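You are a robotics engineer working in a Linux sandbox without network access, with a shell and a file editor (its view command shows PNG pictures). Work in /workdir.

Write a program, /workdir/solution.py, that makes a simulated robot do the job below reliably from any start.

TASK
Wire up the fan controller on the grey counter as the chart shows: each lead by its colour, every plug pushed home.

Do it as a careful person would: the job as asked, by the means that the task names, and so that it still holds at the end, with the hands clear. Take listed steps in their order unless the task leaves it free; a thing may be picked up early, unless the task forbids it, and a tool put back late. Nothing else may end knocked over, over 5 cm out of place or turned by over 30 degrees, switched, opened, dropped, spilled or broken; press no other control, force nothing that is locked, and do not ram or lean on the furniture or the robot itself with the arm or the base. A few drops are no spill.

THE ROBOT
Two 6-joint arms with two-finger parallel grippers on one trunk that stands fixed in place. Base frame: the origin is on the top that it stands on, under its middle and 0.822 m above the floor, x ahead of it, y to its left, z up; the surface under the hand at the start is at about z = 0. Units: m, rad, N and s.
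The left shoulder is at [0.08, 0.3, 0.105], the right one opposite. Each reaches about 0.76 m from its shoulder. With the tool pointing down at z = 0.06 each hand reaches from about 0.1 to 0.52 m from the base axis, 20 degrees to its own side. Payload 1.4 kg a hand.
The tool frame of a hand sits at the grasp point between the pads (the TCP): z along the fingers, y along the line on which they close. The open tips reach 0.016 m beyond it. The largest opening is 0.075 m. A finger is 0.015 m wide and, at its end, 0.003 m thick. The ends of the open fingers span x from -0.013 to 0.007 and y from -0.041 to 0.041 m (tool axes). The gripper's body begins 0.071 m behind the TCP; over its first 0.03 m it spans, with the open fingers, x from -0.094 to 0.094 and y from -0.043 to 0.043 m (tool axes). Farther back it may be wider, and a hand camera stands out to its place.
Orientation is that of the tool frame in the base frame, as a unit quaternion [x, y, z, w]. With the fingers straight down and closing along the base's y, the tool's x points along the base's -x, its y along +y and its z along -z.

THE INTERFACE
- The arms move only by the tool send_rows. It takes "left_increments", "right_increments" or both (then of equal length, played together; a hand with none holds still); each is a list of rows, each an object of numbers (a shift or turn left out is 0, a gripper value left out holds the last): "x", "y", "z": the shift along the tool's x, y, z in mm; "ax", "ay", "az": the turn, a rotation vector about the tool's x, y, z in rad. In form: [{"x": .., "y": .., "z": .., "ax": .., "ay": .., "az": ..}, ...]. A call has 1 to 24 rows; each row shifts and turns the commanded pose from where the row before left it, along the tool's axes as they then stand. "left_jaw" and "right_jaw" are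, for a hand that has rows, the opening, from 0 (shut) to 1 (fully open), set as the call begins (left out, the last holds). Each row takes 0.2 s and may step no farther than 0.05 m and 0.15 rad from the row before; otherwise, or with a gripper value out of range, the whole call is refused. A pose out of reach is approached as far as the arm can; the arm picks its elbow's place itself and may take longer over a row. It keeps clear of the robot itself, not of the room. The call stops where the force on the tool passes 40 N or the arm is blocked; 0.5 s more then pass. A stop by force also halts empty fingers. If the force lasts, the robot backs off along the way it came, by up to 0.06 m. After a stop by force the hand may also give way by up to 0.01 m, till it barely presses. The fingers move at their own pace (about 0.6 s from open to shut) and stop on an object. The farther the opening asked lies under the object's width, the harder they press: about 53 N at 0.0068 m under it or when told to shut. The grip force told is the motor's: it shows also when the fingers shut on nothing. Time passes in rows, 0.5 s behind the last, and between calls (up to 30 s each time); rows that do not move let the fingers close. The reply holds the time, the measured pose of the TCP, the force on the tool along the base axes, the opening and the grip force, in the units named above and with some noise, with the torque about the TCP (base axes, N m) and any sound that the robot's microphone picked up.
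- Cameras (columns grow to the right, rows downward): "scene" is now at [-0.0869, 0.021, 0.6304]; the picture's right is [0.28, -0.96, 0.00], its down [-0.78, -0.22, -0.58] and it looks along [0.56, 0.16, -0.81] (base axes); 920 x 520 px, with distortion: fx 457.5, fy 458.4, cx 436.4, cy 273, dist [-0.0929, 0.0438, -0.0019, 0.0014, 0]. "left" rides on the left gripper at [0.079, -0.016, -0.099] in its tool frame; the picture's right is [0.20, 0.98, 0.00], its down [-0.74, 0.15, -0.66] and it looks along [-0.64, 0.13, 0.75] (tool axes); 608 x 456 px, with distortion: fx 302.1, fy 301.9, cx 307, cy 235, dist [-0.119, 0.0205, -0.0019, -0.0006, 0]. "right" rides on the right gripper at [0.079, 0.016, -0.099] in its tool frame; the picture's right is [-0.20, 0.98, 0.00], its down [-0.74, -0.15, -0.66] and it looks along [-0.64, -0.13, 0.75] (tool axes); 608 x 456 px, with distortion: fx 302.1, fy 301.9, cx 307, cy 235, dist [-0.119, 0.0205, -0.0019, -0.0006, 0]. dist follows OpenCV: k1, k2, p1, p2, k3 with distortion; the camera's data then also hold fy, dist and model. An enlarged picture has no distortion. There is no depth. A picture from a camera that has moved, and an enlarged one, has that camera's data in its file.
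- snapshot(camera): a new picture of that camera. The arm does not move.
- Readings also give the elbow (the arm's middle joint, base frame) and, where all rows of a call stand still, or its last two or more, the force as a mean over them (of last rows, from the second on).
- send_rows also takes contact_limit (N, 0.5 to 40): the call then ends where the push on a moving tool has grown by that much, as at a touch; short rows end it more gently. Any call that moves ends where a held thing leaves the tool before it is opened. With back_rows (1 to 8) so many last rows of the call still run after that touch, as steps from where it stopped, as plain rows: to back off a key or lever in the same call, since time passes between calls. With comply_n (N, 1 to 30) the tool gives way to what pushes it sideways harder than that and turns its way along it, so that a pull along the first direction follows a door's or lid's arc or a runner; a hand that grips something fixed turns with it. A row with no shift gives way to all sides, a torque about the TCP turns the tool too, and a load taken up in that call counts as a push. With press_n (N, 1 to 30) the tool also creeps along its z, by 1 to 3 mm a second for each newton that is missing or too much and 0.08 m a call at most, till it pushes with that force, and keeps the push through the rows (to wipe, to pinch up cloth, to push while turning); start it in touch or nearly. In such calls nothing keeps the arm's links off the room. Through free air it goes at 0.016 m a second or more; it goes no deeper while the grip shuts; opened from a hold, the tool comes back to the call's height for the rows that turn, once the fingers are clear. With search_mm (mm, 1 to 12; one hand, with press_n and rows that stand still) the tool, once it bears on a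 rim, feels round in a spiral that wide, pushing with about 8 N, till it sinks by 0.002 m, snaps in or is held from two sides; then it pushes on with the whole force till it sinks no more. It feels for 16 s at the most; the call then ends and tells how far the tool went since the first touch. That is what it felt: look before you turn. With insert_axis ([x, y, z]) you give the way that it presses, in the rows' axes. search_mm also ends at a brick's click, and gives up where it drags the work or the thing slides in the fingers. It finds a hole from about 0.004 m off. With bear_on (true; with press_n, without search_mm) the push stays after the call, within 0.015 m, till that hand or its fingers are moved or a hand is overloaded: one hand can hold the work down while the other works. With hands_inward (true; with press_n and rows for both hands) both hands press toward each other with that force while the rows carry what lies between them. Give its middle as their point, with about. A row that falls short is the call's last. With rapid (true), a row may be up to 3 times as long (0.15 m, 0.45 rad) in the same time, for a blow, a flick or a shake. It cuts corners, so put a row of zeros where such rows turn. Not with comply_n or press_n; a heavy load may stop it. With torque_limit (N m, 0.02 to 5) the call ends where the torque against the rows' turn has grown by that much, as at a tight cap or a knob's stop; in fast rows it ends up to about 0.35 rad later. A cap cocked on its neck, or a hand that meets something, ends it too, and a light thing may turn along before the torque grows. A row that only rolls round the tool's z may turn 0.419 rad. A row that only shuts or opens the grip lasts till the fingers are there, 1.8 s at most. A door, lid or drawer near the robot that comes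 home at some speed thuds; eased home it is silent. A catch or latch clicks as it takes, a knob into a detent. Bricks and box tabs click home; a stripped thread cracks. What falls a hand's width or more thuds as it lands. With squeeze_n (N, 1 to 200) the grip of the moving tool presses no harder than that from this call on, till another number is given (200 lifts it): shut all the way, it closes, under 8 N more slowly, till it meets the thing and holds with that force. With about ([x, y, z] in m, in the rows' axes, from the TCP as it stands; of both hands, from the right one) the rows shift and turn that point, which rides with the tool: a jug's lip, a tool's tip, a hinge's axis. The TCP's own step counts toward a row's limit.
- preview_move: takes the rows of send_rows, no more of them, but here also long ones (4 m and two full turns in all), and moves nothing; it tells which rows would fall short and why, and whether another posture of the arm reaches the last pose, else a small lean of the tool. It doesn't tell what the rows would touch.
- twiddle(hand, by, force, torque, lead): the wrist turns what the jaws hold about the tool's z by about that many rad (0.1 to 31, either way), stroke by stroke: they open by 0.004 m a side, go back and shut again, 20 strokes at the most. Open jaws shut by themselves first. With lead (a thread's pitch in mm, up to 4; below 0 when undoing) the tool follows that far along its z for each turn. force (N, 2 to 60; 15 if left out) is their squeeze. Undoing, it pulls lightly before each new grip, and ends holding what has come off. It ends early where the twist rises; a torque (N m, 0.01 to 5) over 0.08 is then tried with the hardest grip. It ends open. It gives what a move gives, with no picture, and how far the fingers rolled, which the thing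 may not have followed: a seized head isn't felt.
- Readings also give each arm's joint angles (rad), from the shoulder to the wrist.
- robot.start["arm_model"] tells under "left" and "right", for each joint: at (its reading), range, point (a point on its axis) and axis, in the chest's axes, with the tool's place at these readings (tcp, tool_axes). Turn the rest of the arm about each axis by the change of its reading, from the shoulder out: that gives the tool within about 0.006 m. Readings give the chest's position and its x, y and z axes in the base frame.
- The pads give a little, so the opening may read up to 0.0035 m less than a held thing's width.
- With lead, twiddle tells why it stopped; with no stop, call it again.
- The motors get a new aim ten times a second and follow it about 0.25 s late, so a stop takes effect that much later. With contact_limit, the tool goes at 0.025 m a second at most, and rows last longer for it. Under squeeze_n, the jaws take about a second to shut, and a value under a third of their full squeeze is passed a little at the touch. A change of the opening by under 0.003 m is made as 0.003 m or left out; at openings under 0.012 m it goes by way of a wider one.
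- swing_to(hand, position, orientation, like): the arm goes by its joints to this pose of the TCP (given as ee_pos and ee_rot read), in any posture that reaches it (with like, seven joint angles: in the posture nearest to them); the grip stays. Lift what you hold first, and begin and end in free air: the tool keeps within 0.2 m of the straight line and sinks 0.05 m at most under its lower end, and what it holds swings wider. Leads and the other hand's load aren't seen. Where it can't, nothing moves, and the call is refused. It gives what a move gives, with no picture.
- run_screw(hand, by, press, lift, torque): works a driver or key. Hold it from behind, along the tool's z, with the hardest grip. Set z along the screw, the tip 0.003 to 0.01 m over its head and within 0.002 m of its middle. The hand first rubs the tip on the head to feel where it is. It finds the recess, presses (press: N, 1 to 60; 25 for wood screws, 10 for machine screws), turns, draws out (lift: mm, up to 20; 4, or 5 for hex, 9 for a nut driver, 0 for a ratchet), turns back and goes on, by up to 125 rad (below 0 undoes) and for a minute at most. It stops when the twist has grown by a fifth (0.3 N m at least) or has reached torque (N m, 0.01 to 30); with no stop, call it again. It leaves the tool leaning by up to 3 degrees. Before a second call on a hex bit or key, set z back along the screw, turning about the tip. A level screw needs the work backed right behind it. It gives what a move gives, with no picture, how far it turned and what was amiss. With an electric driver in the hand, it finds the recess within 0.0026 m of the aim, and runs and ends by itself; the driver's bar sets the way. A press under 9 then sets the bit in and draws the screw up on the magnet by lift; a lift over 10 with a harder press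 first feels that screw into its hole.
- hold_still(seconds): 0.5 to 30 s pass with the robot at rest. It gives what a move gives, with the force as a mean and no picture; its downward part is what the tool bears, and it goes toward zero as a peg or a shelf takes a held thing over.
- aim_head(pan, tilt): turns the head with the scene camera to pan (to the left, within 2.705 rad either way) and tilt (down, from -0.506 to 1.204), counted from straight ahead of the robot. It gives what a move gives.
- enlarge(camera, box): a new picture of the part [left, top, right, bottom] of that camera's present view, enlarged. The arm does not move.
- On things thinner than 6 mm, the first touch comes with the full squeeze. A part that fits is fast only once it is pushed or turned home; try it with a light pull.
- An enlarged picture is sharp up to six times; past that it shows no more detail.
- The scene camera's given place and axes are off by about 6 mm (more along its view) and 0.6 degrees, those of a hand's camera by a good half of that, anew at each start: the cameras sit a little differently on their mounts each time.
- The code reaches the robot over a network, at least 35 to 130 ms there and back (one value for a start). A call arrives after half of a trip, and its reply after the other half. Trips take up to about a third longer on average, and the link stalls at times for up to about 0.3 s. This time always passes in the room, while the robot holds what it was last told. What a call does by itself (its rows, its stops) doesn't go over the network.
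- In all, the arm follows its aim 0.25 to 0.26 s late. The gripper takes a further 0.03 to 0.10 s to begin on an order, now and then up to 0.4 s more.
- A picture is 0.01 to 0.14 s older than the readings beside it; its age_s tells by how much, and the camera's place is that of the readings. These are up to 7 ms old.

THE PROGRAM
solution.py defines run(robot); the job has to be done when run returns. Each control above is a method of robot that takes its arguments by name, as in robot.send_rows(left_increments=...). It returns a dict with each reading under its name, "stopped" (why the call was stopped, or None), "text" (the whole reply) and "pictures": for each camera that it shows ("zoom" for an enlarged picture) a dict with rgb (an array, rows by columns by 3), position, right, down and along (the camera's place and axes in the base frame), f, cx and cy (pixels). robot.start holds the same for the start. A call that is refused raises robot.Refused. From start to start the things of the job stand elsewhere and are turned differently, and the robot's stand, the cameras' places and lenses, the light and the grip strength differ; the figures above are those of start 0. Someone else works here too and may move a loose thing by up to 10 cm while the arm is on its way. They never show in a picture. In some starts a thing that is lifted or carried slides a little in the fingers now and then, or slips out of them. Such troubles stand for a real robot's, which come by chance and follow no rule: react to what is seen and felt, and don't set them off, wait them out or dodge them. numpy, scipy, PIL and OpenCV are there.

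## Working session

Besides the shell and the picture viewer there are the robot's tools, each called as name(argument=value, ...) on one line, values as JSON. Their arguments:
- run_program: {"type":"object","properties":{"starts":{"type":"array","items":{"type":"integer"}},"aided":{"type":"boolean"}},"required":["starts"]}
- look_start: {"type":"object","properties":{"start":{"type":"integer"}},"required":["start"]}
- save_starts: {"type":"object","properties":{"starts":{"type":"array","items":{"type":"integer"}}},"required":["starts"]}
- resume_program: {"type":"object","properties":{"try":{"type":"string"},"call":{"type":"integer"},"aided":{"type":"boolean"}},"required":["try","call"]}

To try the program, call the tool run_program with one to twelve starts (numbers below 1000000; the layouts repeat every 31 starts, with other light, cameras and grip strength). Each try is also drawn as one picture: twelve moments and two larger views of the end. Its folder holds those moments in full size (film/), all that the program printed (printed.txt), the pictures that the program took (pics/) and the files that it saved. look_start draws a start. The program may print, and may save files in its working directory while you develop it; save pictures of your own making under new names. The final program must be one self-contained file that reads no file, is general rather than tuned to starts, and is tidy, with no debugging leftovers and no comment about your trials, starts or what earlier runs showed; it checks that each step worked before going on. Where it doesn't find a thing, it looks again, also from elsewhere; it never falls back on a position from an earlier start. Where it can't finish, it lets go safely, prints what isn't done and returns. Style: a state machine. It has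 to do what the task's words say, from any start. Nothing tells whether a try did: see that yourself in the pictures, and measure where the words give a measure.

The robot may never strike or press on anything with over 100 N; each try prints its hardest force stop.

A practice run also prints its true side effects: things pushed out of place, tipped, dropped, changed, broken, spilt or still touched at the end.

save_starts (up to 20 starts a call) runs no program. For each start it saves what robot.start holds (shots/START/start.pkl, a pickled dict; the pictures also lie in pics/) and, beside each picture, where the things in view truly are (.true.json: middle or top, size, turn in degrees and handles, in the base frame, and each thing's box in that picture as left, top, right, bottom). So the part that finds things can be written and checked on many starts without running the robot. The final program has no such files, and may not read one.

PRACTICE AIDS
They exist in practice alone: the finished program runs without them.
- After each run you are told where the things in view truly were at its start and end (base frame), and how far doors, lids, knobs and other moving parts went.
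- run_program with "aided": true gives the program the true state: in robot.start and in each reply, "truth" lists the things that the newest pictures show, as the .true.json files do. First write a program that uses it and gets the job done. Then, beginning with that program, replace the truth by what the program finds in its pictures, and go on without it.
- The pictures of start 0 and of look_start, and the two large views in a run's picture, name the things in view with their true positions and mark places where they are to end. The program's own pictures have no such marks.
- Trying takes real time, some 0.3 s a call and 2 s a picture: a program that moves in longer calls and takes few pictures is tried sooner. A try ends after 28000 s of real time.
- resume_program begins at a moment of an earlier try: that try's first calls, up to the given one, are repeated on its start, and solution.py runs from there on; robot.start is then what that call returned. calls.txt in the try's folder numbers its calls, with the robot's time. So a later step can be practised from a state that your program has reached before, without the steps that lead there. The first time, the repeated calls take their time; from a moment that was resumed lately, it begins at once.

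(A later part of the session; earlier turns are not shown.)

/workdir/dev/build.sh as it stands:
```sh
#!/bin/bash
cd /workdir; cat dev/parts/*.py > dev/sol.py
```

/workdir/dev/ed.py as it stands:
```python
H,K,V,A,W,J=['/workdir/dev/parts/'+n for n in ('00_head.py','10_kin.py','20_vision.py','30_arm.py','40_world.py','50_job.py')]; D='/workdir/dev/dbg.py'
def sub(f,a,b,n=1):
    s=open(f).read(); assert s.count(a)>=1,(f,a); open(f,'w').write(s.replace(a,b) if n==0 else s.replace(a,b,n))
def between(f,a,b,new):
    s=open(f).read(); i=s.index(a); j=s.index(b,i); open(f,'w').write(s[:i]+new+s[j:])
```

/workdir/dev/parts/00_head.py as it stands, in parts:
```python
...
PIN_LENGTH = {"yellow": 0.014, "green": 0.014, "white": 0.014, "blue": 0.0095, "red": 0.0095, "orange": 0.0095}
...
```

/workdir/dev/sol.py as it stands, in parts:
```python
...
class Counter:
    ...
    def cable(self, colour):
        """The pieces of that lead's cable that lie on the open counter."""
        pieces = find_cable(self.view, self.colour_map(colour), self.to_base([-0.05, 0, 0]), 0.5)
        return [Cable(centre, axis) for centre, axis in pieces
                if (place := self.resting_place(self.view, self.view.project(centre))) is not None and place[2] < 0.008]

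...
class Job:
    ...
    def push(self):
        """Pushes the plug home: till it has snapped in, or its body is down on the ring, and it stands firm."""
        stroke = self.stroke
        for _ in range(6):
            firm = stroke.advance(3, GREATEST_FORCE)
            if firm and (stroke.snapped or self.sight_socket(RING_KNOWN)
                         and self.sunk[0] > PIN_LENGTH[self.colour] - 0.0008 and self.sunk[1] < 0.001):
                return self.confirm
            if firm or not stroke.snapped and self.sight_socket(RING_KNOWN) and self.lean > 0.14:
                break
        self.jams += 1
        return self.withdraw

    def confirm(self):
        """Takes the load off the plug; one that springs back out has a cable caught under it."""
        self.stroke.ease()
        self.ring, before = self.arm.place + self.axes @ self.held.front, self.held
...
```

```bash
cd /workdir; cat dev/parts/00_head.py dev/parts/30_arm.py
```

```text
"""Wires the fan controller: each plug is picked up, stood upright in the fingers and pushed into its socket."""
import re
from contextlib import suppress
from dataclasses import dataclass, replace
from itertools import combinations, pairwise, permutations, product

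import cv2
import numpy as np
from numpy.linalg import norm
from scipy.spatial.transform import Rotation

# The chart, in an order that takes the upper leads first and keeps finished arches of cable behind the working arm.
WIRING = [("red", "controller POWER", "battery POWER"), ("blue", "controller FAN", "blower FAN"),
          ("white", "controller ALARM", "buzzer ALARM"), ("orange", "battery LIGHT", "grill LIGHT"),
          ("green", "controller MEAT", "hub MEAT"), ("yellow", "controller PIT", "hub PIT")]

# The leads: hue range in degrees, and the measures of their plugs.
HUES = {"red": (-14, 12), "orange": (17, 35), "yellow": (39, 76), "green": (115, 160), "blue": (205, 240)}
PIN_LENGTH = {"yellow": 0.014, "green": 0.014, "white": 0.014, "blue": 0.0095, "red": 0.0095, "orange": 0.0095}
PIN_RADIUS = {"yellow": 0.00175, "green": 0.00175, "white": 0.00175, "blue": 0.00275, "red": 0.00275, "orange": 0.00275}
TAPER, TIP_SHARE = 0.0019, 0.55  # the length of a pin's tapered end, and what is left of its radius there
BODY, RADIUS, CORNER_RADIUS, CHAMFER = 0.028, 0.0056, 0.006, 0.00065
BOOT = [(-0.029, 0.0039), (-0.037, 0.0029)]  # two places along the boot, from the body's front, and its radii there
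CABLE_RADIUS = 0.002
LEAD_LENGTH = 0.53  # from tip to tip
TETHER = 0.35  # how far from its seated end a lead's free plug may be taken

# The screwed-down devices, measured from the controller's middle socket: sockets (x, y), blocks (x0, x1, y0, y1, top).
RING_RADIUS, TOP = 0.0095, 0.040
SOCKETS = {
    "controller PIT": (0, 0.1), "controller MEAT": (0, 0.05), "controller ALARM": (0, 0),
    "controller FAN": (0, -0.05), "controller POWER": (0, -0.1),
    "hub PIT": (0.1825, 0.249), "hub MEAT": (0.1825, 0.193), "buzzer ALARM": (0.1825, 0.0705),
    "blower FAN": (0.1825, -0.0595), "battery POWER": (0.1825, -0.1915), "battery LIGHT": (0.1825, -0.2475),
    "grill LIGHT": (0.1825, -0.369)}
CASES = np.array([(-0.034, 0.075, -0.124, 0.124, TOP), (0.149, 0.222, 0.162, 0.279, TOP),
                  (0.149, 0.222, 0.033, 0.107, TOP), (0.149, 0.222, -0.099, -0.018, TOP),
                  (0.149, 0.222, -0.278, -0.160, TOP), (0.149, 0.222, -0.405, -0.331, TOP)])
TABS = np.array([(0.008, 0.032, -0.146, 0.146, 0.005), (0.173, 0.198, -0.427, 0.301, 0.005)])
BACKDROP = np.array([(0.230, 0.290, 0.239, 0.259, 0.135), (0.230, 0.290, 0.183, 0.203, 0.135),  # probes
                     (0.222, 0.262, 0.048, 0.092, 0.07), (0.222, 0.295, -0.138, -0.020, 0.045),  # beacon, blower
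                     (0.220, 0.290, -0.379, -0.359, 0.14), (0.265, 0.325, -0.397, -0.341, 0.135),  # lamp
                     (0.285, 0.400, -0.300, 0.220, 0.50)])  # chart

# The robot: links, joint ranges, and what stands on the counter (base frame).
SIDE = {"left": 1, "right": -1}
UPPER_ARM, FOREARM, FOREARM_BEND, WRIST, HAND = 0.264, 0.2522, 0.2403, 0.074, np.array([0.044, 0.0, 0.166])
JOINT_LOW = np.array([-2.58, -1.535, 0.55, -1.535, -1.535, -2.059])
JOINT_HIGH = np.array([2.58, 2.059, 3.054, 1.535, 1.535, 2.059])
WRIST_STIFFNESS = np.array([13.0, 11.0, 9.0])
JOINT_LAG = np.array([2.0, 5.0, 4.0, 9.0, 9.0, 8.0]) / 1000  # how far friction leaves a joint behind its command
PARK = {"left": np.array([1.45, 0.25, 1.1, 1.3, 0.0, 0.0]), "right": np.array([-0.9, -0.2, 1.5, 1.4, 0.0, 0.0])}
ROBOT_FEET = np.array([(0.0, 0.125, 0.24, 0.36, 0.165), (0.0, 0.125, -0.36, -0.24, 0.165),
                       (0.02, 0.10, 0.20, 0.40, 0.02), (0.02, 0.10, -0.40, -0.20, 0.02),
                       (-0.10, 0.07, -0.07, 0.07, 0.70)])

# The hand (tool frame): edges of an open finger, balls (x, y, z, radius) that fill a finger and the rest.
FINGER_EDGES = np.array([
    [[0.0045, 0.0373, 0.0158], [-0.0036, 0.0373, 0.0159]], [[-0.0033, 0.0373, 0.0164], [-0.0134, 0.0375, 0.0061]],
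    [[0.0072, 0.0368, 0.0152], [0.0070, 0.0387, -0.0199]], [[0.0072, 0.0402, 0.0144], [0.0069, 0.0442, -0.0069]]])
FINGER_ENDS = np.array(list(product((-0.013, 0.007), (-0.012, 0.012), (0.016,))))  # their corners as they come down round a plug
FINGER_BALLS = np.vstack([[(0.001, 0.002, 0.011, 0.004), (0.001, 0.004, -0.020, 0.006), (-0.003, 0.012, -0.050, 0.012)],
                          np.linspace((-0.012, 0.002, 0.001, 0.004), (-0.086, 0.008, -0.068, 0.006), 7)])
HAND_BALLS = np.array([(x, y, -0.092, 0.02) for x in (-0.074, -0.044, -0.012) for y in (-0.023, 0.023)]
                      + [(-0.044, 0, -0.13, 0.04), (-0.044, 0, -0.18, 0.04), (0.04, 0, -0.11, 0.02),
                         (0.088, -0.012, -0.11, 0.02), (0.088, 0.012, -0.11, 0.02)])
PINCH = np.array([0.001, 0.0, 0.011])  # where the pads hold a plug
REACH = 0.0215  # how far the plug's body is to stand out from there
FULL_OPENING, PICK_OPENING = 0.075, 0.020
LIGHT_GRIP, CABLE_GRIP, FIRM_GRIP = 6, 20, 200
LOOKOUT_HEIGHT = 0.18
TOUCH_FORCE, ENTRY_FORCE, HOME_FORCE, GREATEST_FORCE = 4.5, 11, 15, 27
PICK_ANGLES = np.radians([35, 46, 57, 66, 76, 88])  # between the fingers and a plug as it is taken
PICK_TILT = 0.6  # tilted farther, the fingers' backs meet the counter
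PICK_ROLLS, LAY_TILTS = (0, 0.25, -0.25), np.radians([0, 15, -15, 30, -30])
INSERT_TILTS = np.radians(np.arange(11, 37, 3))
STEEPEST_TILT, EASY_LEAN, GREATEST_LEAN = np.radians([40, 34, 60])
PIVOT = np.array([-0.005, 0.0, 0.011])  # about where the rear end of its body lies, on which it turns in a light grip
GREATEST_SWING, PART_SWING, LAST_LEAN = np.radians([48, 35, 15])  # a longer swing is made in parts, or the soft arm overshoots
WALL_SLIDE = 0.003  # how far the tip is drawn up the wall in a swing

# How far off a held plug may be from the expected reach, offset, side, angle and slew.
DOUBT_TAKEN = np.array([0.005, 0.004, 0.001, 0.18, 0.025])
DOUBT_FIRM = np.array([0.0007, 0.0007, 0.001, 0.03, 0.025])
DOUBT_SLIPPED = np.array([0.007, 0.005, 0.001, 0.60, 0.025])

# How far off a socket's ring may be from where it is expected: across the view, along it and in lean.
RING_SOUGHT, RING_ASTRAY = (0.026, 0.015, 0.14), (0.009, 0.015, 0.14)
RING_NEARED, RING_KNOWN = (0.007, 0.006, 0.04), (0.007, 0.002, 0.012)

UP = np.array([0.0, 0.0, 1.0])


class Setback(Exception):
    """A step did not work; the job goes on from a fresh look."""


def unit(vectors):
    return vectors / np.maximum(norm(vectors, axis=-1, keepdims=True), 1e-12)


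def ramp(values, zero, one):
    return np.clip((values - zero) / (one - zero), 0, 1)


def wrap(angle):
    return (angle + np.pi) % (2 * np.pi) - np.pi


def lattice(*values):
    """Every combination of these values, one to a row."""
    return np.stack(np.meshgrid(*values), axis=-1).reshape(-1, len(values))


def bearing(vector):
    return np.arctan2(vector[1], vector[0])


def direction(heading, rise=0.0):
    return np.stack([np.cos(heading) * np.cos(rise), np.sin(heading) * np.cos(rise), np.sin(rise) + 0 * heading], axis=-1)


# --------------------------------------------------------------------------- the arms

def enlarge(robot, camera, box):
    reply = robot.enlarge(camera=camera, box=[int(round(edge)) for edge in box])
    return View.of(reply["pictures"]["zoom"])


def mosaic(robot, camera, low, high):
    """The part of a camera's view between two corners, taken in four enlargements."""
    size = (high - low) * 0.51
    return stitch([enlarge(robot, camera, [*corner, *(corner + size)]) for corner in product(*zip(low, high - size))])


class Arm:
    """One arm: its readings, the pose that it was last told, and its hand camera."""

    def __init__(self, robot, hand):
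        self.robot, self.hand = robot, hand
        self.heard = ""
        self.read(robot.start)
        self.told = self.place, self.axes
        picture = robot.start["pictures"][hand]
        lens = View.of(picture)
        self.lens = View(lens.rgb, (lens.origin - self.place) @ self.axes, lens.axes @ self.axes, lens.focal, lens.centre)
        self.grey = None
        self.offsets = []  # places as the scene camera gave them, and how far off this hand found them
        self.parked = False

    def read(self, reply):
        hand, side = self.hand, SIDE[self.hand]
        self.place = np.array(reply[hand + "_ee_pos"], float)
        self.axes = Rotation.from_quat(reply[hand + "_ee_rot"]).as_matrix()
        self.force = np.array(reply[hand + "_wrist_force"], float)
        self.opening = reply[hand + "_gripper_width"]
        self.angles = angles = list(reply[hand + "_joint angles"])
        self.joints = np.array([-side * angles[0], angles[1], angles[3], angles[4],
                                -side * (angles[5] - np.pi / 2), -side * angles[6]])
        self.stopped = reply.get("stopped")
        self.heard += "".join(line for line in reply.get("text", "").splitlines() if line.startswith("heard"))

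    @property
    def posture(self):
        """The joint angles that the arm was last told."""
        joints = inverse(self.hand, *self.told, -0.5)
        return self.joints if joints is None else joints

    def play(self, poses, step, rest=0, opening=None, **options):
        """Leads the tool along straight lines through poses; False if it was stopped or fell short."""
        if opening is not None:
            options[self.hand + "_jaw"] = opening / FULL_OPENING
        path = [self.told]
        for place, axes in poses:
            start, start_axes = path[-1]
            turn = Rotation.from_matrix(start_axes.T @ axes).as_rotvec()
            count = int(np.ceil(max(norm(place - start) / step, norm(turn) / 0.14)))
            path += [(start + (place - start) * part, start_axes @ Rotation.from_rotvec(turn * part).as_matrix())
                     for part in np.arange(1, count + 1) / max(count, 1)]
        path += path[-1:] * rest
        return all(self.send(path[first:first + 25], options) for first in range(0, len(path) - 1, 24))

    def send(self, path, options):
        rows = [dict(zip(("x", "y", "z", "ax", "ay", "az"), map(float, [
            *(end[0] - start[0]) @ start[1] * 1000, *Rotation.from_matrix(start[1].T @ end[1]).as_rotvec()])))
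                for start, end in zip(path, path[1:])]
        reply = self.robot.send_rows(**{self.hand + "_increments": rows}, **options)
        self.read(reply)
        self.told, self.parked = path[-1], False
        if "out of reach" in reply["text"]:
            self.told = self.place, self.axes
            return False
        if self.stopped:
            named = re.search(r"stopped in row (\d+)", reply["text"])
            row = max(int(named[1]), 1) if named else len(rows)
            (start, _), (end, axes) = path[row - 1:row + 1]
            line = unit(end - start)
            self.told = end + line * (line @ (self.place - end)), axes
        return not self.stopped

    def shift(self, offset, turn=np.eye(3), step=0.02, **options):
        """Shifts and turns the told pose (base axes)."""
        return self.play([(self.told[0] + offset, turn @ self.told[1])], step, **options)

    def rise(self, height, step=0.01):
        """Lifts the tool; the hand swings outward where the wrist could not follow otherwise."""
        return self.follow([at_height(self.hand, self.posture, self.told[0][2] + height)], step)

    def where(self, point):
        """Where the readings put a point of the tool."""
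        return self.place + self.axes @ point

    def steer(self, point, goal, turn=np.eye(3), step=0.004):
        """Takes a point of the tool from where the readings put it to a goal."""
        return self.shift(goal - self.place - turn @ self.axes @ point, turn, step, rest=1)

    def lower(self, place):
        """Lowers the tool toward a place in short steps; False if it comes to bear on something."""
        resting, way = self.force[2], place - self.place
        count = int(np.ceil(norm(way) / 0.004))
        for _ in range(count):
            if not self.shift(way / count) or self.force[2] - resting > TOUCH_FORCE:
                return False
        return True

    def grip(self, opening, **options):
        self.play([], 1, rest=4, opening=opening, **options)

    def follow(self, postures, step=0.03, **options):
        """Goes through postures along straight lines of the joints."""
        poses = []
        for start, end in zip([self.posture, *postures], postures):
            for count in range(1, 200):
                leg = [forward(self.hand, start + (end - start) * part / count) for part in range(count + 1)]
                if all(norm(a[0] - b[0]) < step and np.trace(a[1].T @ b[1]) > 1 + 2 * np.cos(0.13)
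                       for a, b in zip(leg, leg[1:])):
                    break
            poses += leg[1:]
        return self.play(poses, step, **options)

    def align(self, posture):
        """Goes by the joints to a posture close by, which makes the told pose exact again after any stop."""
        place, axes = forward(self.hand, posture)
        with suppress(self.robot.Refused):
            self.read(self.robot.swing_to(hand=self.hand, position=place.tolist(), like=self.angles,
                                          orientation=Rotation.from_matrix(axes).as_quat().tolist()))
            self.told = place, axes

    def solve(self, place, axes):
        joints = inverse(self.hand, place, axes, -0.05)
        if joints is None:
            raise Setback("the place is out of reach")
        return joints

    def settle(self, offset, turn=np.eye(3)):
        """Shifts and turns the tool finely: each joint arrives as if the hand sank, so that it always lags alike."""
        place, axes = self.told[0] + offset, turn @ self.told[1]
        joints = self.solve(place, axes)
        rising = self.solve(place + 0.006 * UP, axes) - joints
        run_up = np.where(rising < -1e-6, -1, 1) * np.maximum(abs(rising), 2.5 * JOINT_LAG)
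        return self.follow([joints + run_up, joints], step=0.004, rest=2)

    def bear(self, place, axes, point, force):
        """Goes toward a pose with the soft wrist braced for a downward push of a point of the tool."""
        joints = self.solve(place, axes)
        joints[3:] -= force * jacobian(self.hand, joints, point)[2, 3:] / WRIST_STIFFNESS
        return self.follow([joints], step=0.003, rest=1)

    def own_place(self, place):
        """Where this arm's readings will put a place that the scene camera gave."""
        weights = [1 / (0.05 ** 2 + norm(place - seen) ** 2) for seen, _ in self.offsets]
        return place + sum(weight * offset for weight, (_, offset) in zip(weights, self.offsets)) / (5 + sum(weights))

    def holds_plug(self):
        return 0.0075 < self.opening < 0.0135

    def look(self, point, width):
        """An enlargement round a point (tool frame), that many of the camera's pixels wide; a view in the tool frame."""
        size = np.array(self.lens.rgb.shape[1::-1], float)
        half = size * min(width / size[0], 1) / 2
        middle = np.clip(self.lens.project(point), half, size - half)
        view = enlarge(self.robot, self.hand, [*(middle - half), *(middle + half)])
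        return View(view.rgb, self.lens.origin, self.lens.axes, view.focal, view.centre)

    def in_base(self, view, axes):
        return View(view.rgb, self.place + axes @ view.origin, view.axes @ axes.T, view.focal, view.centre)

    def look_at(self, point, width):
        return self.in_base(self.look((point - self.place) @ self.axes, width), self.axes)

    def look_round(self):
        """All that the hand camera sees, in the base frame."""
        view = mosaic(self.robot, self.hand, np.zeros(2), np.array(self.lens.rgb.shape[1::-1]))
        return self.in_base(View(view.rgb, self.lens.origin, self.lens.axes, view.focal, view.centre), self.axes)

    def calibrate(self):
        """Finds the hand camera's true place and the counter's colour in it, over three backgrounds."""
        side, views, greys = SIDE[self.hand], [], []
        for x, y in ((0.30, 0.28), (0.27, 0.26), (0.24, 0.24), (0.27, 0.20), (0.30, 0.16)):
            place, axes = np.array([x, y * side, 0.13]), tool_axes(-side * 1.9, 0.15)
            self.follow([self.solve(place, axes)], opening=FULL_OPENING)
            views.append(self.look(PINCH, 270))
            greys.append(np.median(views[-1].rgb[:150].reshape(-1, 3), axis=0))
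            if len(views) >= 2:
                origin, score = fit_hand_camera(views)
                if score > 0.55:
                    self.lens.origin = origin
                    break
        self.grey = np.median(greys, axis=0)


class Stroke:
    """A straight push of a pin's tip, down from where the arm stands, in steps of two millimetres."""

    def __init__(self, arm, tip, gap):
        self.arm, self.tip, self.travel = arm, tip, gap - 0.001
        (self.start, self.axes), self.resting = arm.told, arm.force[2]
        self.force, self.touched, arm.heard = 0, False, ""

    @property
    def snapped(self):
        return "snap" in self.arm.heard

    def advance(self, steps, limit):
        """Goes on by that many steps at most; True if the force has reached its limit. A snap lowers the limit."""
        for _ in range(steps):
            self.travel += 0.002
            self.arm.bear(self.start - self.travel * UP, self.axes, self.tip, (self.force + 3) * self.touched)
            self.force = self.arm.force[2] - self.resting
            self.touched |= self.force > TOUCH_FORCE
            if self.arm.stopped or self.force > min(limit, HOME_FORCE if self.snapped else limit):
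                return True
        return False

    def ease(self):
        """Takes the load off and leaves the pin where it is."""
        for _ in range(4):
            self.travel -= max(0.0005 * self.force, 0.001)
            self.arm.bear(self.start - self.travel * UP, self.axes, self.tip, 0)
            self.force = self.arm.force[2] - self.resting
            if self.force < 1.5:
                break
```

```bash
cd /workdir; cp -r dev/parts dev/parts_071; python - <<'EOF'
import sys
sys.path.insert(0,'dev')
from ed import *
sub(J, '''        self.jams += 1
        return self.withdraw

    def confirm''', '''        self.jams += 1
        sunk, aside = self.sunk
        caught = sunk > max(PIN_LENGTH[self.colour] - 0.0055, 0.005) and aside < 0.001 and self.lean < 0.14
        return self.sweep if caught and self.jams > 1 and self.sweeps < 3 else self.withdraw

    def confirm''')
sub(J, '''"""Pushes the plug home: till it has snapped in, or its body is down on the ring, and it stands firm."""''',
 '''"""Pushes the plug till it has snapped in or is down on the ring; one that keeps stopping just short is on a cable."""''')
EOF
sh dev/build.sh; awk 'length>125{print FILENAME": "FNR": "length}' dev/parts/*.py; cat dev/full.py; cat dev/dbg.py | head -150
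```

```text
dev/parts/00_head.py: 61: 129
dev/parts/00_head.py: 79: 127
dev/parts/40_world.py: 93: 129
dev/parts/50_job.py: 257: 132
dev/parts/50_job.py: 286: 128
dev/parts/50_job.py: 333: 130
dev/parts/50_job.py: 468: 130
dev/parts/50_job.py: 477: 127
dev/parts/50_job.py: 614: 126
dev/parts/50_job.py: 733: 126
import sys; sys.path.insert(0,'/workdir/dev')
import dbg,sol
def run(robot): dbg.main(robot,shots=('release',),stop=lambda j,n:sum(j.attempts.values())>=45 and n=='survey')
"""dev-only tracing: wraps sol's functions, writes log.txt and overlay jpgs into the run folder."""
import time; T0=time.time()
import sys,os,pickle,functools,traceback; sys.path.insert(0,'/workdir/dev')
import numpy as np, cv2, sol
from sol import *
np.set_printoptions(precision=1,suppress=True,linewidth=200)
class G: n=0; calls=0; t=0; job=None; log=None; truth=None; state=''; shots=True; stop=None
def L(*a): print('%4d %4.0f %4.0f'%(G.calls,G.t,time.time()-T0),*a,file=G.log,flush=True)
def mm(v): return np.round(np.asarray(v)*1000,1)
def bgr(V): return np.ascontiguousarray(np.clip(V.rgb,0,255)[:,:,::-1].astype(np.uint8))
def save(im,tag):
    G.n+=1; os.makedirs('dbg',exist_ok=True); cv2.imwrite('dbg/%04d_%s.jpg'%(G.calls,tag),im,[1,88])
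def ln(im,a,b,c=(255,0,255)): cv2.line(im,tuple((a*16).astype(int)),tuple((b*16).astype(int)),c,1,cv2.LINE_AA,4)
class Proxy:
    def __init__(s,r): s._r=r; s.start=r.start; s.Refused=r.Refused
    def __getattr__(s,k):
        f=getattr(s._r,k)
        def g(**a):
            rep=f(**a); G.calls+=1; G.t=rep.get('time',G.t)
            if 'truth' in rep: G.truth=rep['truth']
            if k in('send_rows','swing_to'):
                h=a.get('hand') or ('left' if 'left_increments' in a else 'right')
                ex=[l[:150] for l in rep['text'].split('\n') if not l.startswith(('stops so far','left_','right_','chest','head pan','time','left joints','right joints'))]
                o={x:(round(v,3) if isinstance(v,float) else v) for x,v in a.items() if not x.endswith('ments') and x not in('hand','position','orientation','like')}
                L('     .',k[:5],h[0],len(a.get(h+'_increments',[])),o or '','p',mm(rep[h+'_ee_pos']),'F',np.array(rep[h+'_wrist_force']),'w',mm(rep[h+'_gripper_width']),ex or '')
            return rep
        return g
def hook(obj,name,after):
    f=getattr(obj,name)
    @functools.wraps(f)
    def g(*a,**k):
        r=f(*a,**k); after(r,*a,**k); return r
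    setattr(obj,name,g)
def desc(p): return (round(float(p.score),2),mm(p.centre).round().astype(int).tolist(),int(np.degrees(p.heading)),int(np.degrees(p.dip)))
def arrow(im,view,p):
    u=view.project([p.centre-p.axis*BODY/2,p.centre+p.axis*BODY/2]).astype(int); cv2.arrowedLine(im,tuple(u[0]),tuple(u[1]),(255,0,255),1,tipLength=0.2); cv2.putText(im,'%.2f'%p.score,tuple(u[1]+[15,0]),0,0.6,(255,0,255),2)
def a_loose(r,c,colour,view,*a,**k):
    im=bgr(view)
    for p in r[:4]: arrow(im,view,p)
    L('  plugs',colour,[desc(p) for p in r[:3]]); save(im,'scene')
def a_fit(r,view,mask,colour,*a,**k):
    if G.state in('survey','search','clear_away'): return
    dump('loose',view,a,r); p=Plug(*r); im=bgr(view); arrow(im,view,p); L('  seen',desc(p),'rise %d'%np.degrees(np.arcsin(r[1][2])),'moved',mm(r[0]-a[0])); save(im,'find')
def dump(tag,view,*a):
    os.makedirs('fits',exist_ok=True); pickle.dump((cv2.imencode('.jpg',bgr(view),[1,96])[1],view.origin,view.axes,view.focal,view.centre,G.job.arm.grey,G.job.colour,a),open('fits/%04d_%s.pkl'%(G.calls,tag),'wb'))
def a_held(r,view,mask,colour,*a,**k):
    dump('held',view,a,r); p,s=r[:2]; im=bgr(view); fr,ax=held_pose(p[None])
    A,B=[c[0] for c in ridge_points(view,*held_pose(p[None]),p[5:],(0,BODY))]
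    for a,b in [*zip(A,B),*zip(A,A[1:]),*zip(B,B[1:])]: ln(im,a,b)
    cv2.circle(im,tuple(view.project(fr[0]+ax[0]*PIN_LENGTH[colour]).astype(int)),2,(0,255,0),-1)
    L('  held %.2f'%s,mm(p[:3]),np.degrees([*p[3:5],wrap(6*p[5])/6])); G.im=im; G.imcall=G.calls; save(im,'held')
def a_ring(r,view,guess,*a,**k):
    dump('ring',view,(guess,*a[:2]),r); c,n,s=r[:3]; im=G.im if G.imcall==G.calls else bgr(view); j=G.job
    for u in view.project(ring_points(c[None],n[None,:2]/n[2],a[0]))[0]: cv2.circle(im,tuple((u*16).astype(int)),14,(0,0,255),-1,cv2.LINE_AA,4)
    R=turn_between(n,UP); L('  ring %.2f'%s,'moved',mm(R@(c-j.arm.place)+j.arm.place-guess),'to_hole',mm(R@(c-j.arm.place-j.axes@j.held.tip)),'plug',np.degrees(-(R@j.axes@j.held.axis)[:2])); save(im,'held')
def a_sock(r,j,*a,**k):
    if G.state in('enter','push','confirm'): L('  sunk',mm(j.sunk),'F %.1f'%j.stroke.force,'travel',mm(j.stroke.travel),'snap'*j.stroke.snapped)
hook(Job,'sight_socket',a_sock)
def a_cable(r,view,mask,middle,reach):
    if G.state!='tug': return
    im=bgr(view)
    for c,a in r: ln(im,*view.project([c-0.005*a,c+0.005*a]))
    cv2.circle(im,tuple(view.project(middle).astype(int)),5,(0,255,0),1); L('  cable',[mm(c-middle).round().tolist()[:2] for c,a in r[:4]]); save(im,'find')
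hook(sol,'find_cable',a_cable)
def a_steer(r,arm,point,*a,**k):
    if G.state=='swing': L('  lead',mm((arm.told[0]+arm.told[1]@point-arm.where(point))@np.column_stack([G.job.fixture[1],UP])))
hook(Arm,'steer',a_steer)
def a_cal(r,views): L('  camera',mm(r[0]),round(r[1],2))
def a_panel(r,view): L('  panel',mm(r[0]),np.degrees(r[1]).round(1),round(r[2],2))
hook(Counter,'loose_plugs',a_loose); hook(sol,'fit_loose_plug',a_fit); hook(sol,'fit_held_plug',a_held); hook(sol,'fit_ring',a_ring); hook(sol,'fit_hand_camera',a_cal); hook(sol,'fit_panel',a_panel)
class Stop(Exception): pass
def state(name):
    f=getattr(Job,name)
    @functools.wraps(f)
    def g(s):
        G.job=s; G.state=name
        if s.counter.origin is not None:
            snap(s,name)
            if G.stop and G.stop(s,name): raise Stop()
        L('==',name,s.colour,s.socket,s.arm.hand if s.arm else '',*(['at',mm(s.plan.plug.centre).round(),'cost %.2f tilt %d roll %d flip %d'%(s.plan.cost,np.degrees(s.plan.grip.tilt),np.degrees(s.plan.grip.roll),s.plan.grip.flipped),(mm(s.plan.rest.centre),int(np.degrees(s.plan.rest.heading))) if s.plan.rest else ''] if name in('pick','tug') else []))
        try: r=f(s)
        except Exception as e:
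            L('!!',type(e).__name__,e); raise
        finally:
            if G.shots and name in G.shots: save(bgr(View.of(s.robot.snapshot(camera='scene')['pictures']['scene'])),'after_'+name)
        return r
    setattr(Job,name,g)
for n in 'prepare survey pick lay_down carry back_off stand swing aim enter withdraw push release recover finish tug inspect nudge reseat search clear_away confirm sweep hoist'.split():
    if hasattr(Job,n): state(n)
def snap(s,name):
    os.makedirs('st',exist_ok=True); c=s.counter
    if getattr(G,'viewid',None)!=id(c.view) and c.view is not None:
        G.viewid=id(c.view); G.viewfile=os.path.abspath('st/view%d.pkl'%G.calls); v=c.view
        pickle.dump(((cv2.imencode('.jpg',bgr(v),[1,95])[1],v.origin,v.axes,v.focal,v.centre),{k:(np.packbits(v),v.shape) for k,v in c.fixed_colours.items()}),open(G.viewfile,'wb'))
    def lite(v): return View(np.zeros(v.rgb.shape[:2]+(0,),np.uint8),v.origin,v.axes,v.focal,v.centre) if isinstance(v,View) else v
    pickle.dump(dict(calls=G.calls,state=name,hand=s.arm.hand if s.arm else None,view=getattr(G,'viewfile',None),arms={h:{k:lite(v) for k,v in vars(a).items() if k!='robot'} for h,a in s.arms.items()},
        counter={k:lite(v) for k,v in vars(c).items() if k not in('robot','view','maps','fixed_colours')},
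        job={k:v for k,v in vars(s).items() if k not in('arms','robot','counter','arm','stroke') and not callable(v)},stroke=s.stroke and {k:v for k,v in vars(s.stroke).items() if k!='arm'}),open('st/%d.pkl'%G.calls,'wb'))
def load_job(robot,resume=None,shots=(),stop=None):
    G.log=open('log.txt','w'); G.shots=shots; G.stop=stop; job=Job.__new__(Job); robot=Proxy(robot)
    if resume:
        run,n=resume; import glob; d=pickle.load(open(glob.glob('/workdir/runs/%s/st/%d.pkl'%(run,n))[0],'rb')); G.calls=d['calls']
        robot.start=dict(robot.start); robot.start['pictures']=pickle.load(open('/workdir/shots/0/start.pkl','rb'))['pictures']
    job.__init__(robot); G.job=job
    if resume:
        for h,a in job.arms.items(): vars(a).update(d['arms'][h])
        vars(job.counter).update(d['counter']); vars(job).update(d['job']); job.arm=job.arms.get(d.get('hand'))
        if d.get('stroke'): job.stroke=Stroke.__new__(Stroke); vars(job.stroke).update(d['stroke'],arm=job.arm)
        if d.get('view'):
            (j,*cam),fixed=pickle.load(open(d['view'],'rb')); job.counter.view=View(cv2.imdecode(j,1)[:,:,::-1].astype(np.float32),*cam)
        else: fixed=d.get('fixed',{})
        job.counter.fixed_colours={k:np.unpackbits(v)[:s[0]*s[1]].reshape(s)>0 for k,(v,s) in fixed.items()}
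        job.prepare=getattr(job,d.get('state','survey')); job.planner=job.plans
    return job
def main(robot,shots=(),stop=None,resume=None):
    job=load_job(robot,resume,shots,stop)
    try: job.run()
    except Stop: print('dev stop')
    except Exception: L(traceback.format_exc()); print(traceback.format_exc()[-150:])
    print('calls',G.calls,'time',G.t)
def shot(job,tag,point=None,width=200):
    if point is None: V=View.of(job.robot.snapshot(camera='scene')['pictures']['scene'])
    else:
        u=job.counter.lens.project(point); V=enlarge(job.robot,'scene',[u[0]-width/2,u[1]-width*.375,u[0]+width/2,u[1]+width*.375])
    save(bgr(V),tag)
def a_follow(r,arm,*a,**k):
    if G.state=='hoist' and G.shots and 'hoist' in G.shots: shot(G.job,'after_up')
hook(Arm,'follow',a_follow)
```

```bash
cd /workdir; ls; ls runs 2>/dev/null | tail -20; cat dev/sum.sh
```

```text
dev
pics
runs
shots
solution.py
start0
view
068_start178
068_start180
068_start181
068_start182
068_start47
068_start52
069_start187
069_start193
069_start195
069_start198
069_start201
069_start202
069_start205
069_start207
069_start210
069_start214
069_start215
069_start216
070_start205
071_start205
#!/bin/sh
# one line per attempt: sum.sh RUN [from to]
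R=$(ls -d /workdir/runs/$1 | tail -1)
awk -v a=${2:-0} -v b=${3:-99999} '$1>=a && $1<=b' $R/log.txt | python3 -c "
import sys,re
prev='';out='';held=''
for l in sys.stdin:
    w=l.split(); n=w[0]
    if re.search(r'  held \d',l): m=re.findall(r'-?[\d.]+',l.split('held')[1]); held='%.0f/%.0f/%.0f'%(float(m[1]),float(m[2]),float(m[4]))
    if '== pick' in l or '== tug' in l:
        m=re.search(r'(?:pick|tug) (\w+) (\w+) (\w+) (\w+) at \[(.*?)\] cost ([-\d.]+) tilt (\S+) roll (\S+) flip (\d)(.*)',l); p=[int(float(v)) for v in m[5].split()]
        rest=re.findall(r'-?\d+',m[10].replace('.',' '))
        out+='\n%s %s %s.%s %s (%d,%d) c%s t%s%s%s%s'%(n,m[1][:3],m[2][:3],m[3][:3],m[4][0].upper(),p[0],p[1],m[6],m[7],' r'+m[8] if m[8]!='0' else '',' F'*int(m[9]),' ->(%s,%s)@%s'%(rest[0],rest[1],rest[3]) if rest else '')+' TUG'*('== tug' in l)
    elif '== stand' in l: out+=' '+held
    elif '== withdraw' in l: out+=' w'
    elif '== carry' in l: out+=' c'
    elif '== search' in l: out+='\n%s search'%n
    elif '== release' in l: out+=' OK'
    elif '!!' in l: out+=' !'+l.split('!!')[1].replace('Setback','').replace(' the ',' ').strip()[:32]
    elif 'stopped in row' in l and 'force' in l: out+=' [stop%s]'%n
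print(out)"
```

```bash
cd /workdir; cat dev/parts/40_world.py; cat dev/parts/10_kin.py
```

```text
# --------------------------------------------------------------------------- the counter

@dataclass
class Grip:
    """A hand's way to take a plug: tilted along it, rolled round it, the pin toward the camera's side unless flipped."""
    hand: str
    tilt: float
    roll: float = 0.0
    flipped: bool = False


class Plug:
    """A loose plug: the middle of its body, where its pin points and how far that dips."""
    radius, pinch = RADIUS, REACH - BODY / 2

    def __init__(self, centre, axis, score=1.0):
        self.centre, self.heading, self.score = centre, bearing(axis), score
        self.dip = np.arcsin(-axis[2]) if axis[2] < -0.42 else 0.0
        self.axis = direction(self.heading, -self.dip)

    def grasp(self, grip):
        """The tool pose that takes it, with the fingers' ends down on what it lies on."""
        axes = tool_axes(self.heading + np.pi * grip.flipped, grip.tilt)
        axes = Rotation.from_rotvec(grip.roll * direction(self.heading)).as_matrix() @ axes
        pinch = self.centre - self.axis * (0 if grip.flipped else self.pinch)
        lowest = ((FINGER_ENDS - PINCH) @ axes[2]).min()
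        return pinch - axes @ PINCH - (0 if self.dip else lowest + self.radius) * UP, axes


class Cable(Plug):
    """A straight piece of a lead's cable, by which a plug that the fingers cannot get round is drawn into the open."""
    radius, pinch = CABLE_RADIUS, 0

    def carried(self, plug, rest):
        """Where it goes as that plug goes to rest."""
        turn = about(2, rest.heading - plug.heading)
        centre = rest.centre + turn @ (self.centre - plug.centre)
        return Cable(np.array([*centre[:2], self.radius]), turn @ self.axis)


class Counter:
    """What the scene camera knows: the devices, the seated plugs and the loose leads."""

    def __init__(self, robot):
        self.robot = robot
        self.origin = self.axes = self.view = self.grey = self.lens = None
        self.fixed_colours, self.maps, self.seated = {}, {}, {}

    def to_base(self, points):
        return self.origin + np.asarray(points, float) @ self.axes.T

    def to_panel(self, points):
        return (np.asarray(points, float) - self.origin) @ self.axes

    def socket(self, name):
        return self.to_base([*SOCKETS[name], TOP])

    def walls(self):
        """Points along the upper edges of the cases, each with the direction into its wall."""
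        for x0, x1, y0, y1, top in CASES:
            for x in np.linspace(x0 + 0.019, x1 - 0.019, 3):
                yield self.to_base([x, y0, top]), self.axes[:, 1]
                yield self.to_base([x, y1, top]), -self.axes[:, 1]
            for y in np.linspace(y0 + 0.019, y1 - 0.019, int((y1 - y0) / 0.024)):
                yield self.to_base([x1, y, top]), -self.axes[:, 0]

    def aim(self, pan, tilt):
        self.robot.aim_head(pan=pan, tilt=tilt)
        self.lens = View.of(self.robot.snapshot(camera="scene")["pictures"]["scene"])

    def photograph(self):
        """Takes a sharp picture of the working area."""
        corners = self.lens.project([[0.05, 0.62, 0], [0.6, 0.62, TOP], [0.6, -0.36, TOP], [0.05, -0.25, 0]])
        low, high = np.maximum(corners.min(axis=0), 0), np.minimum(corners.max(axis=0), self.lens.rgb.shape[1::-1])
        self.view = mosaic(self.robot, "scene", low, high)
        bare = lattice(np.linspace(0.1, 0.45, 40), np.linspace(-0.2, 0.2, 40), [0])
        self.grey = np.median(sample(self.view.rgb, self.view.project(bare)), axis=0)
        self.maps = {}

    def find_devices(self):
        self.photograph()
        place, turn, score = fit_panel(self.view)
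        if score < 0.45:
            return False
        self.origin, self.axes = np.array([*place, 0]), about(2, turn)
        devices = self.cover(np.vstack([CASES, TABS, BACKDROP]), 0.004)
        for colour in PIN_LENGTH:
            fixed = (devices & (self.view.colour_map(colour, self.grey) > 0.3)).astype(np.uint8)
            for hand, radius in (("left", 0.04), ("right", 0.06)) if colour == "white" else ():
                for point in link_points(hand, PARK[hand]):
                    cv2.circle(fixed, self.view.project(point).astype(int).tolist(), int(radius * self.view.scale(point)), 1, -1)
            self.fixed_colours[colour] = cv2.dilate(fixed, np.ones((3, 3), np.uint8)) > 0
        return True

    def cover(self, blocks, margin):
        """The pixels of the scene picture that show these blocks."""
        image = np.zeros(self.view.rgb.shape[:2], np.uint8)
        for x0, x1, y0, y1, top in blocks:
            corners = list(product((x0 - margin, x1 + margin), (y0 - margin, y1 + margin), (0, top + margin)))
            cv2.fillConvexPoly(image, cv2.convexHull(self.view.project(self.to_base(corners)).astype(np.int32)), 1)
        return image > 0

    def colour_map(self, colour):
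        if colour not in self.maps:
            self.maps[colour] = self.view.colour_map(colour, self.grey) * ~self.fixed_colours[colour]
        return self.maps[colour]

    def resting_place(self, view, pixel):
        """Where the sight line through a pixel first comes within a plug's radius of the counter or a case."""
        points = np.array([view.at_height(pixel, height) for height in np.linspace(TOP + 0.006, 0.006, 21)])
        meets = block_distance(self.to_panel(points), CASES) < 0.0062
        point = points[meets.argmax() if meets.any() else -1]
        on_counter = 0 < point[0] < self.origin[0] + 0.27 and -0.45 < point[1] < 0.68
        return point if on_counter and block_distance(point, ROBOT_FEET) > 0 else None

    def sight_margin(self, camera, points):
        """How far the lines from a camera to these points on the counter pass from the upper edges of the cases."""
        rays = camera - points
        return block_distance(self.to_panel(points + rays * (TOP - 0.002 - points[..., 2:]) / rays[..., 2:]), CASES)

    def in_sight(self, points):
        """Which of these points on the counter the scene camera sees past the cases and the parked arms."""
        links = np.vstack([link_points(hand, PARK[hand]) for hand in SIDE]) - self.view.origin
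        passing = norm(np.cross(unit(points - self.view.origin)[:, None], links), axis=2).min(axis=1)
        return (passing > 0.055) & (self.sight_margin(self.view.origin, points) > 0.02)

    def in_the_open(self, plug):
        """Whether a plug lies well in front of the controller, where no arch will hang and no case is in the way."""
        return self.to_panel(plug.centre)[0] < -0.075

    def loose_plugs(self, colour, view, mask, grey):
        """The plugs of that colour that are in no socket, judged by their outline and their edges; the likeliest first."""
        standing = [view.project(self.socket(name) + BODY / 2 * UP)
                    for name, seated in self.seated.items() if seated == colour]
        plugs = []
        for outline, centre, axis in find_plugs(view, mask, lambda pixel: self.resting_place(view, pixel))[:6]:
            if all(norm(view.project(centre) - pixel) > 0.024 * view.scale(centre) for pixel in standing):
                part = view.around(centre, int(0.06 * view.scale(centre)))
                centre, axis, score = fit_loose_plug(part, part.colour_map(colour, grey, True), colour,
                                                     centre, axis, 0.006, 0.3, 0.003)
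                plugs.append(Plug(centre, axis, (outline + score) / 2))
        plugs.sort(key=lambda plug: -plug.score)
        return [plug for plug in plugs[:3] if plug.score > max(plugs[0].score - 0.15, 0.62)]

    def cable(self, colour):
        """The pieces of that lead's cable that lie on the open counter."""
        pieces = find_cable(self.view, self.colour_map(colour), self.to_base([-0.05, 0, 0]), 0.5)
        return [Cable(centre, axis) for centre, axis in pieces
                if (place := self.resting_place(self.view, self.view.project(centre))) is not None and place[2] < 0.008]

    def strands(self, colour):
        """For each connected part of a lead in the scene picture, how far each pixel is from it."""
        solid = cv2.morphologyEx((self.colour_map(colour) > 0.5).astype(np.uint8), cv2.MORPH_OPEN, np.ones((3, 3)))
        count, labels, stats, _ = cv2.connectedComponentsWithStats(solid)
        return [cv2.distanceTransform((labels != label).astype(np.uint8), cv2.DIST_L2, 5)
                for label in range(1, count) if stats[label, cv2.CC_STAT_AREA] > 300]

    def covered(self, colour, others):
        """Whether one of these other leads lies over this one, and so parts it in the picture."""
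        ways = [first + second for first, second in combinations(self.strands(colour), 2)]
        gaps = [way < way.min() + 2 for way in ways if way.min() < 50]
        return any(strand[gap].min() < 2 for gap in gaps for other in others for strand in self.strands(other))

    def looks_empty(self, name):
        """Whether a socket that had its plug shows its dark hole in its bright ring again, with no plug over it."""
        middles = self.socket(name) + lattice(*[np.linspace(-0.004, 0.004, 9)] * 2, [0])
        rings = ring_points(middles, np.zeros((len(middles), 2)), 0.006, 16)
        holes, rings = (sample(self.view.rgb, self.view.project(points)) for points in (middles, rings))
        body = self.view.project(self.socket(name) + lattice([0], [-0.002, 0.002], np.linspace(0.01, 0.025, 6)))
        return ((rings.min(axis=(1, 2)) / (holes.max(axis=1) + 10)).max() > 1.55
                and sample(self.colour_map(self.seated[name]), body).mean() < 0.4)

    def clutter(self, colours):
        """A function that gives the distance of points on the counter from the nearest of these leads."""
        xs, ys = np.arange(-0.05, 0.65, 0.002), np.arange(-0.5, 0.75, 0.002)
        pixels = self.view.project(np.stack(np.broadcast_arrays(xs[:, None], ys, 0.003), axis=-1))
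        leads = sample(np.max([self.colour_map(colour) for colour in colours], axis=0), pixels) > 0.6
        distance = cv2.distanceTransform((~leads).astype(np.uint8), cv2.DIST_L2, 3) * 0.002
        return lambda points: sample(distance, (points[:, 1::-1] - [ys[0], xs[0]]) / 0.002)

    def clearance(self, place, axes, opening=PICK_OPENING, tip=PINCH):
        """The distance of the hand, and of the tip of what it holds, from devices, seated plugs and the robot's feet."""
        centres, radii = hand_balls(place, axes, opening)
        centres, radii = np.vstack([centres, place + axes @ tip]), np.append(radii, 0.002)
        standing = [(x - 0.006, x + 0.006, y - 0.006, y + 0.006, TOP + 0.045) for x, y in map(SOCKETS.get, self.seated)]
        distance = np.minimum(block_distance(self.to_panel(centres), np.vstack([CASES, BACKDROP, *standing])),
                              block_distance(centres, ROBOT_FEET))
        return (distance - radii).min()

    def arch_distance(self, points, finishing=None):
        """How far points are from the upright planes in which the finished leads arch, and one that is being finished."""
        distance = np.ones(len(points))
        for _, *ends in WIRING:
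            if set(ends) <= {*self.seated, finishing}:
                start, end = (self.socket(name)[:2] for name in ends)
                part = np.clip((points[:, :2] - start) @ (end - start) / norm(end - start) ** 2, 0, 1)
                distance = np.minimum(distance, norm(points[:, :2] - start - part[:, None] * (end - start), axis=1))
        return distance

    def intrusion(self, place, axes, finishing=None):
        """How much of the hand (0 to 1) is among those arches; a lead that is pushed over stays bent."""
        centres, radii = hand_balls(place, axes, PICK_OPENING)
        return ramp(self.arch_distance(centres, finishing) - radii, 0.05, 0).mean()

    def route(self, hand, start, end, tip):
        """Postures from one to another, round the front of the finished leads and as low as clears everything."""
        def cost(corners):
            poses = [forward(hand, joints) for joints in steps_through(corners, 8)]
            return sum(norm(place - before[0]) * (1 + 15 * self.intrusion(place, axes))
                       for before, (place, axes) in zip(poses, poses[1:]))

        front = [self.to_base([-0.13, y, 0.1]) for y in (-0.24, -0.1, 0.04, 0.18)]
        options = [[start, *(moved(hand, start + (end - start) * (index + 1) / (count + 1), place)
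                             for index, place in enumerate(places)), end]
                   for count in range(3) for places in permutations(front, count)]
        level = steps_through(min((way for way in options if all(joints is not None for joints in way)), key=cost), 6)
        lowest = min(forward(hand, joints)[0][2] for joints in (start, end))
        for height in np.linspace(max(lowest, 0.08), 0.2, 6):
            way = [at_height(hand, joints, height) for joints in level]
            if all(self.clearance(*forward(hand, joints), tip=tip) > 0.025 for joints in way[1:-1]):
                break
        return [*way, end]


# --------------------------------------------------------------------------- kinematics

def about(axis, angle):
    """Rotation about the x (0), y (1) or z (2) axis."""
    i, j = (axis + 1) % 3, (axis + 2) % 3
    matrix = np.eye(3)
    matrix[i, i] = matrix[j, j] = np.cos(angle)
    matrix[j, i], matrix[i, j] = np.sin(angle), -np.sin(angle)
    return matrix


def turn_between(start, end):
    """The shortest rotation that takes one direction to another."""
    axis = np.cross(start, end)
    return Rotation.from_rotvec(unit(axis) * np.arctan2(norm(axis), start @ end)).as_matrix()


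def tool_axes(heading, tilt):
    """Fingers down with the camera's side toward heading; a positive tilt raises the camera."""
    return about(2, heading) @ about(1, -tilt) @ about(0, np.pi)


def shoulder(hand):
    return np.array([0.06, 0.3 * SIDE[hand], 0.105])


def forward(hand, joints):
    swing, lift, elbow, pitch, yaw, roll = joints
    reach = sum(length * np.array([np.sin(angle), 0, np.cos(angle)]) for length, angle in (
        (UPPER_ARM, lift), (FOREARM, lift + elbow - FOREARM_BEND), (WRIST, lift + elbow + pitch)))
    axes = about(2, swing) @ about(1, lift + elbow + pitch) @ about(0, yaw) @ about(2, roll)
    return shoulder(hand) + about(2, swing) @ (reach + [0.02, 0, 0]) + axes @ HAND, axes


def inverse(hand, place, axes, spare=0.0):
    """Joint angles for a tool pose, or None unless every joint has that much to spare."""
    wrist = place - axes @ HAND - shoulder(hand)
    swing = bearing(wrist)
    local = about(2, -swing) @ axes
    pitch = np.arctan2(local[0, 2], local[2, 2]) % (2 * np.pi)
    out, up = norm(wrist[:2]) - 0.02 - WRIST * np.sin(pitch), wrist[2] - WRIST * np.cos(pitch)
    cosine = (out ** 2 + up ** 2 - UPPER_ARM ** 2 - FOREARM ** 2) / (2 * UPPER_ARM * FOREARM)
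    if abs(cosine) > 1 or norm(wrist[:2]) < 0.07:
        return None
    bend = np.arccos(cosine)
    lift = np.arctan2(out, up) - np.arctan2(FOREARM * np.sin(bend), UPPER_ARM + FOREARM * cosine)
    joints = np.array([swing, lift, bend + FOREARM_BEND, pitch - lift - bend - FOREARM_BEND,
                       np.arcsin(np.clip(-local[1, 2], -1, 1)), np.arctan2(local[1, 0], local[1, 1])])
    return joints if np.all((joints > JOINT_LOW + spare) & (joints < JOINT_HIGH - spare)) else None


def jacobian(hand, joints, point):
    """How a point of the tool moves with each joint."""
    places = np.array([place + axes @ point for place, axes in (
        forward(hand, joints + 1e-5 * step) for step in np.eye(7, 6))])
    return (places[:6] - places[6]).T / 1e-5


def moved(hand, joints, place):
    """The same arm with its tool at this place, or None; the hand swings outward no more than it must."""
    yaw, roll = np.clip(joints, JOINT_LOW + 0.06, JOINT_HIGH - 0.06)[4:]
    wrist, out = about(0, yaw) @ about(2, roll), (place - shoulder(hand))[:2]
    swing = bearing(out) - np.arcsin(np.clip((wrist @ HAND)[1] / norm(out), -1, 1))
    postures = (inverse(hand, place, about(2, swing) @ about(1, slant) @ wrist, 0.05)
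                for slant in joints[1:4].sum() - np.arange(0, 1.6, 0.04))
    return next((posture for posture in postures if posture is not None), None)


def at_height(hand, joints, height):
    """The same arm with its tool straight above or below, as near to that height as it gets."""
    x, y, z = forward(hand, joints)[0]
    postures = (moved(hand, joints, np.array([x, y, level])) for level in np.linspace(height, z, 8))
    return next((posture for posture in postures if posture is not None), joints)


def steps_through(postures, count):
    """Postures at even steps along the straight lines of the joints through these ones."""
    return [start + (end - start) * part / count for start, end in zip(postures, postures[1:])
            for part in range(count)] + [postures[-1]]


def link_points(hand, joints):
    """Points along the upper arm and the forearm."""
    place, axes = forward(hand, joints)
    elbow = shoulder(hand) + about(2, joints[0]) @ [0.02 + UPPER_ARM * np.sin(joints[1]), 0, UPPER_ARM * np.cos(joints[1])]
    return np.array(steps_through([shoulder(hand), elbow, place - axes @ HAND], 12))


def hand_balls(place, axes, opening):
    """Centres and radii of balls that fill the hand."""
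    finger = FINGER_BALLS + [0, opening / 2, 0, 0]
    balls = np.vstack([finger, finger * [1, -1, 1, 1], HAND_BALLS])
    return place + balls[:, :3] @ axes.T, balls[:, 3]


def block_distance(points, blocks):
    """Distance of each point from the nearest block."""
    low = np.column_stack([blocks[:, 0], blocks[:, 2], -np.ones(len(blocks))])
    outside = np.maximum(low - points[..., None, :], points[..., None, :] - blocks[:, [1, 3, 4]])
    return (norm(np.maximum(outside, 0), axis=-1) + np.minimum(outside.max(axis=-1), 0)).min(axis=-1)
```

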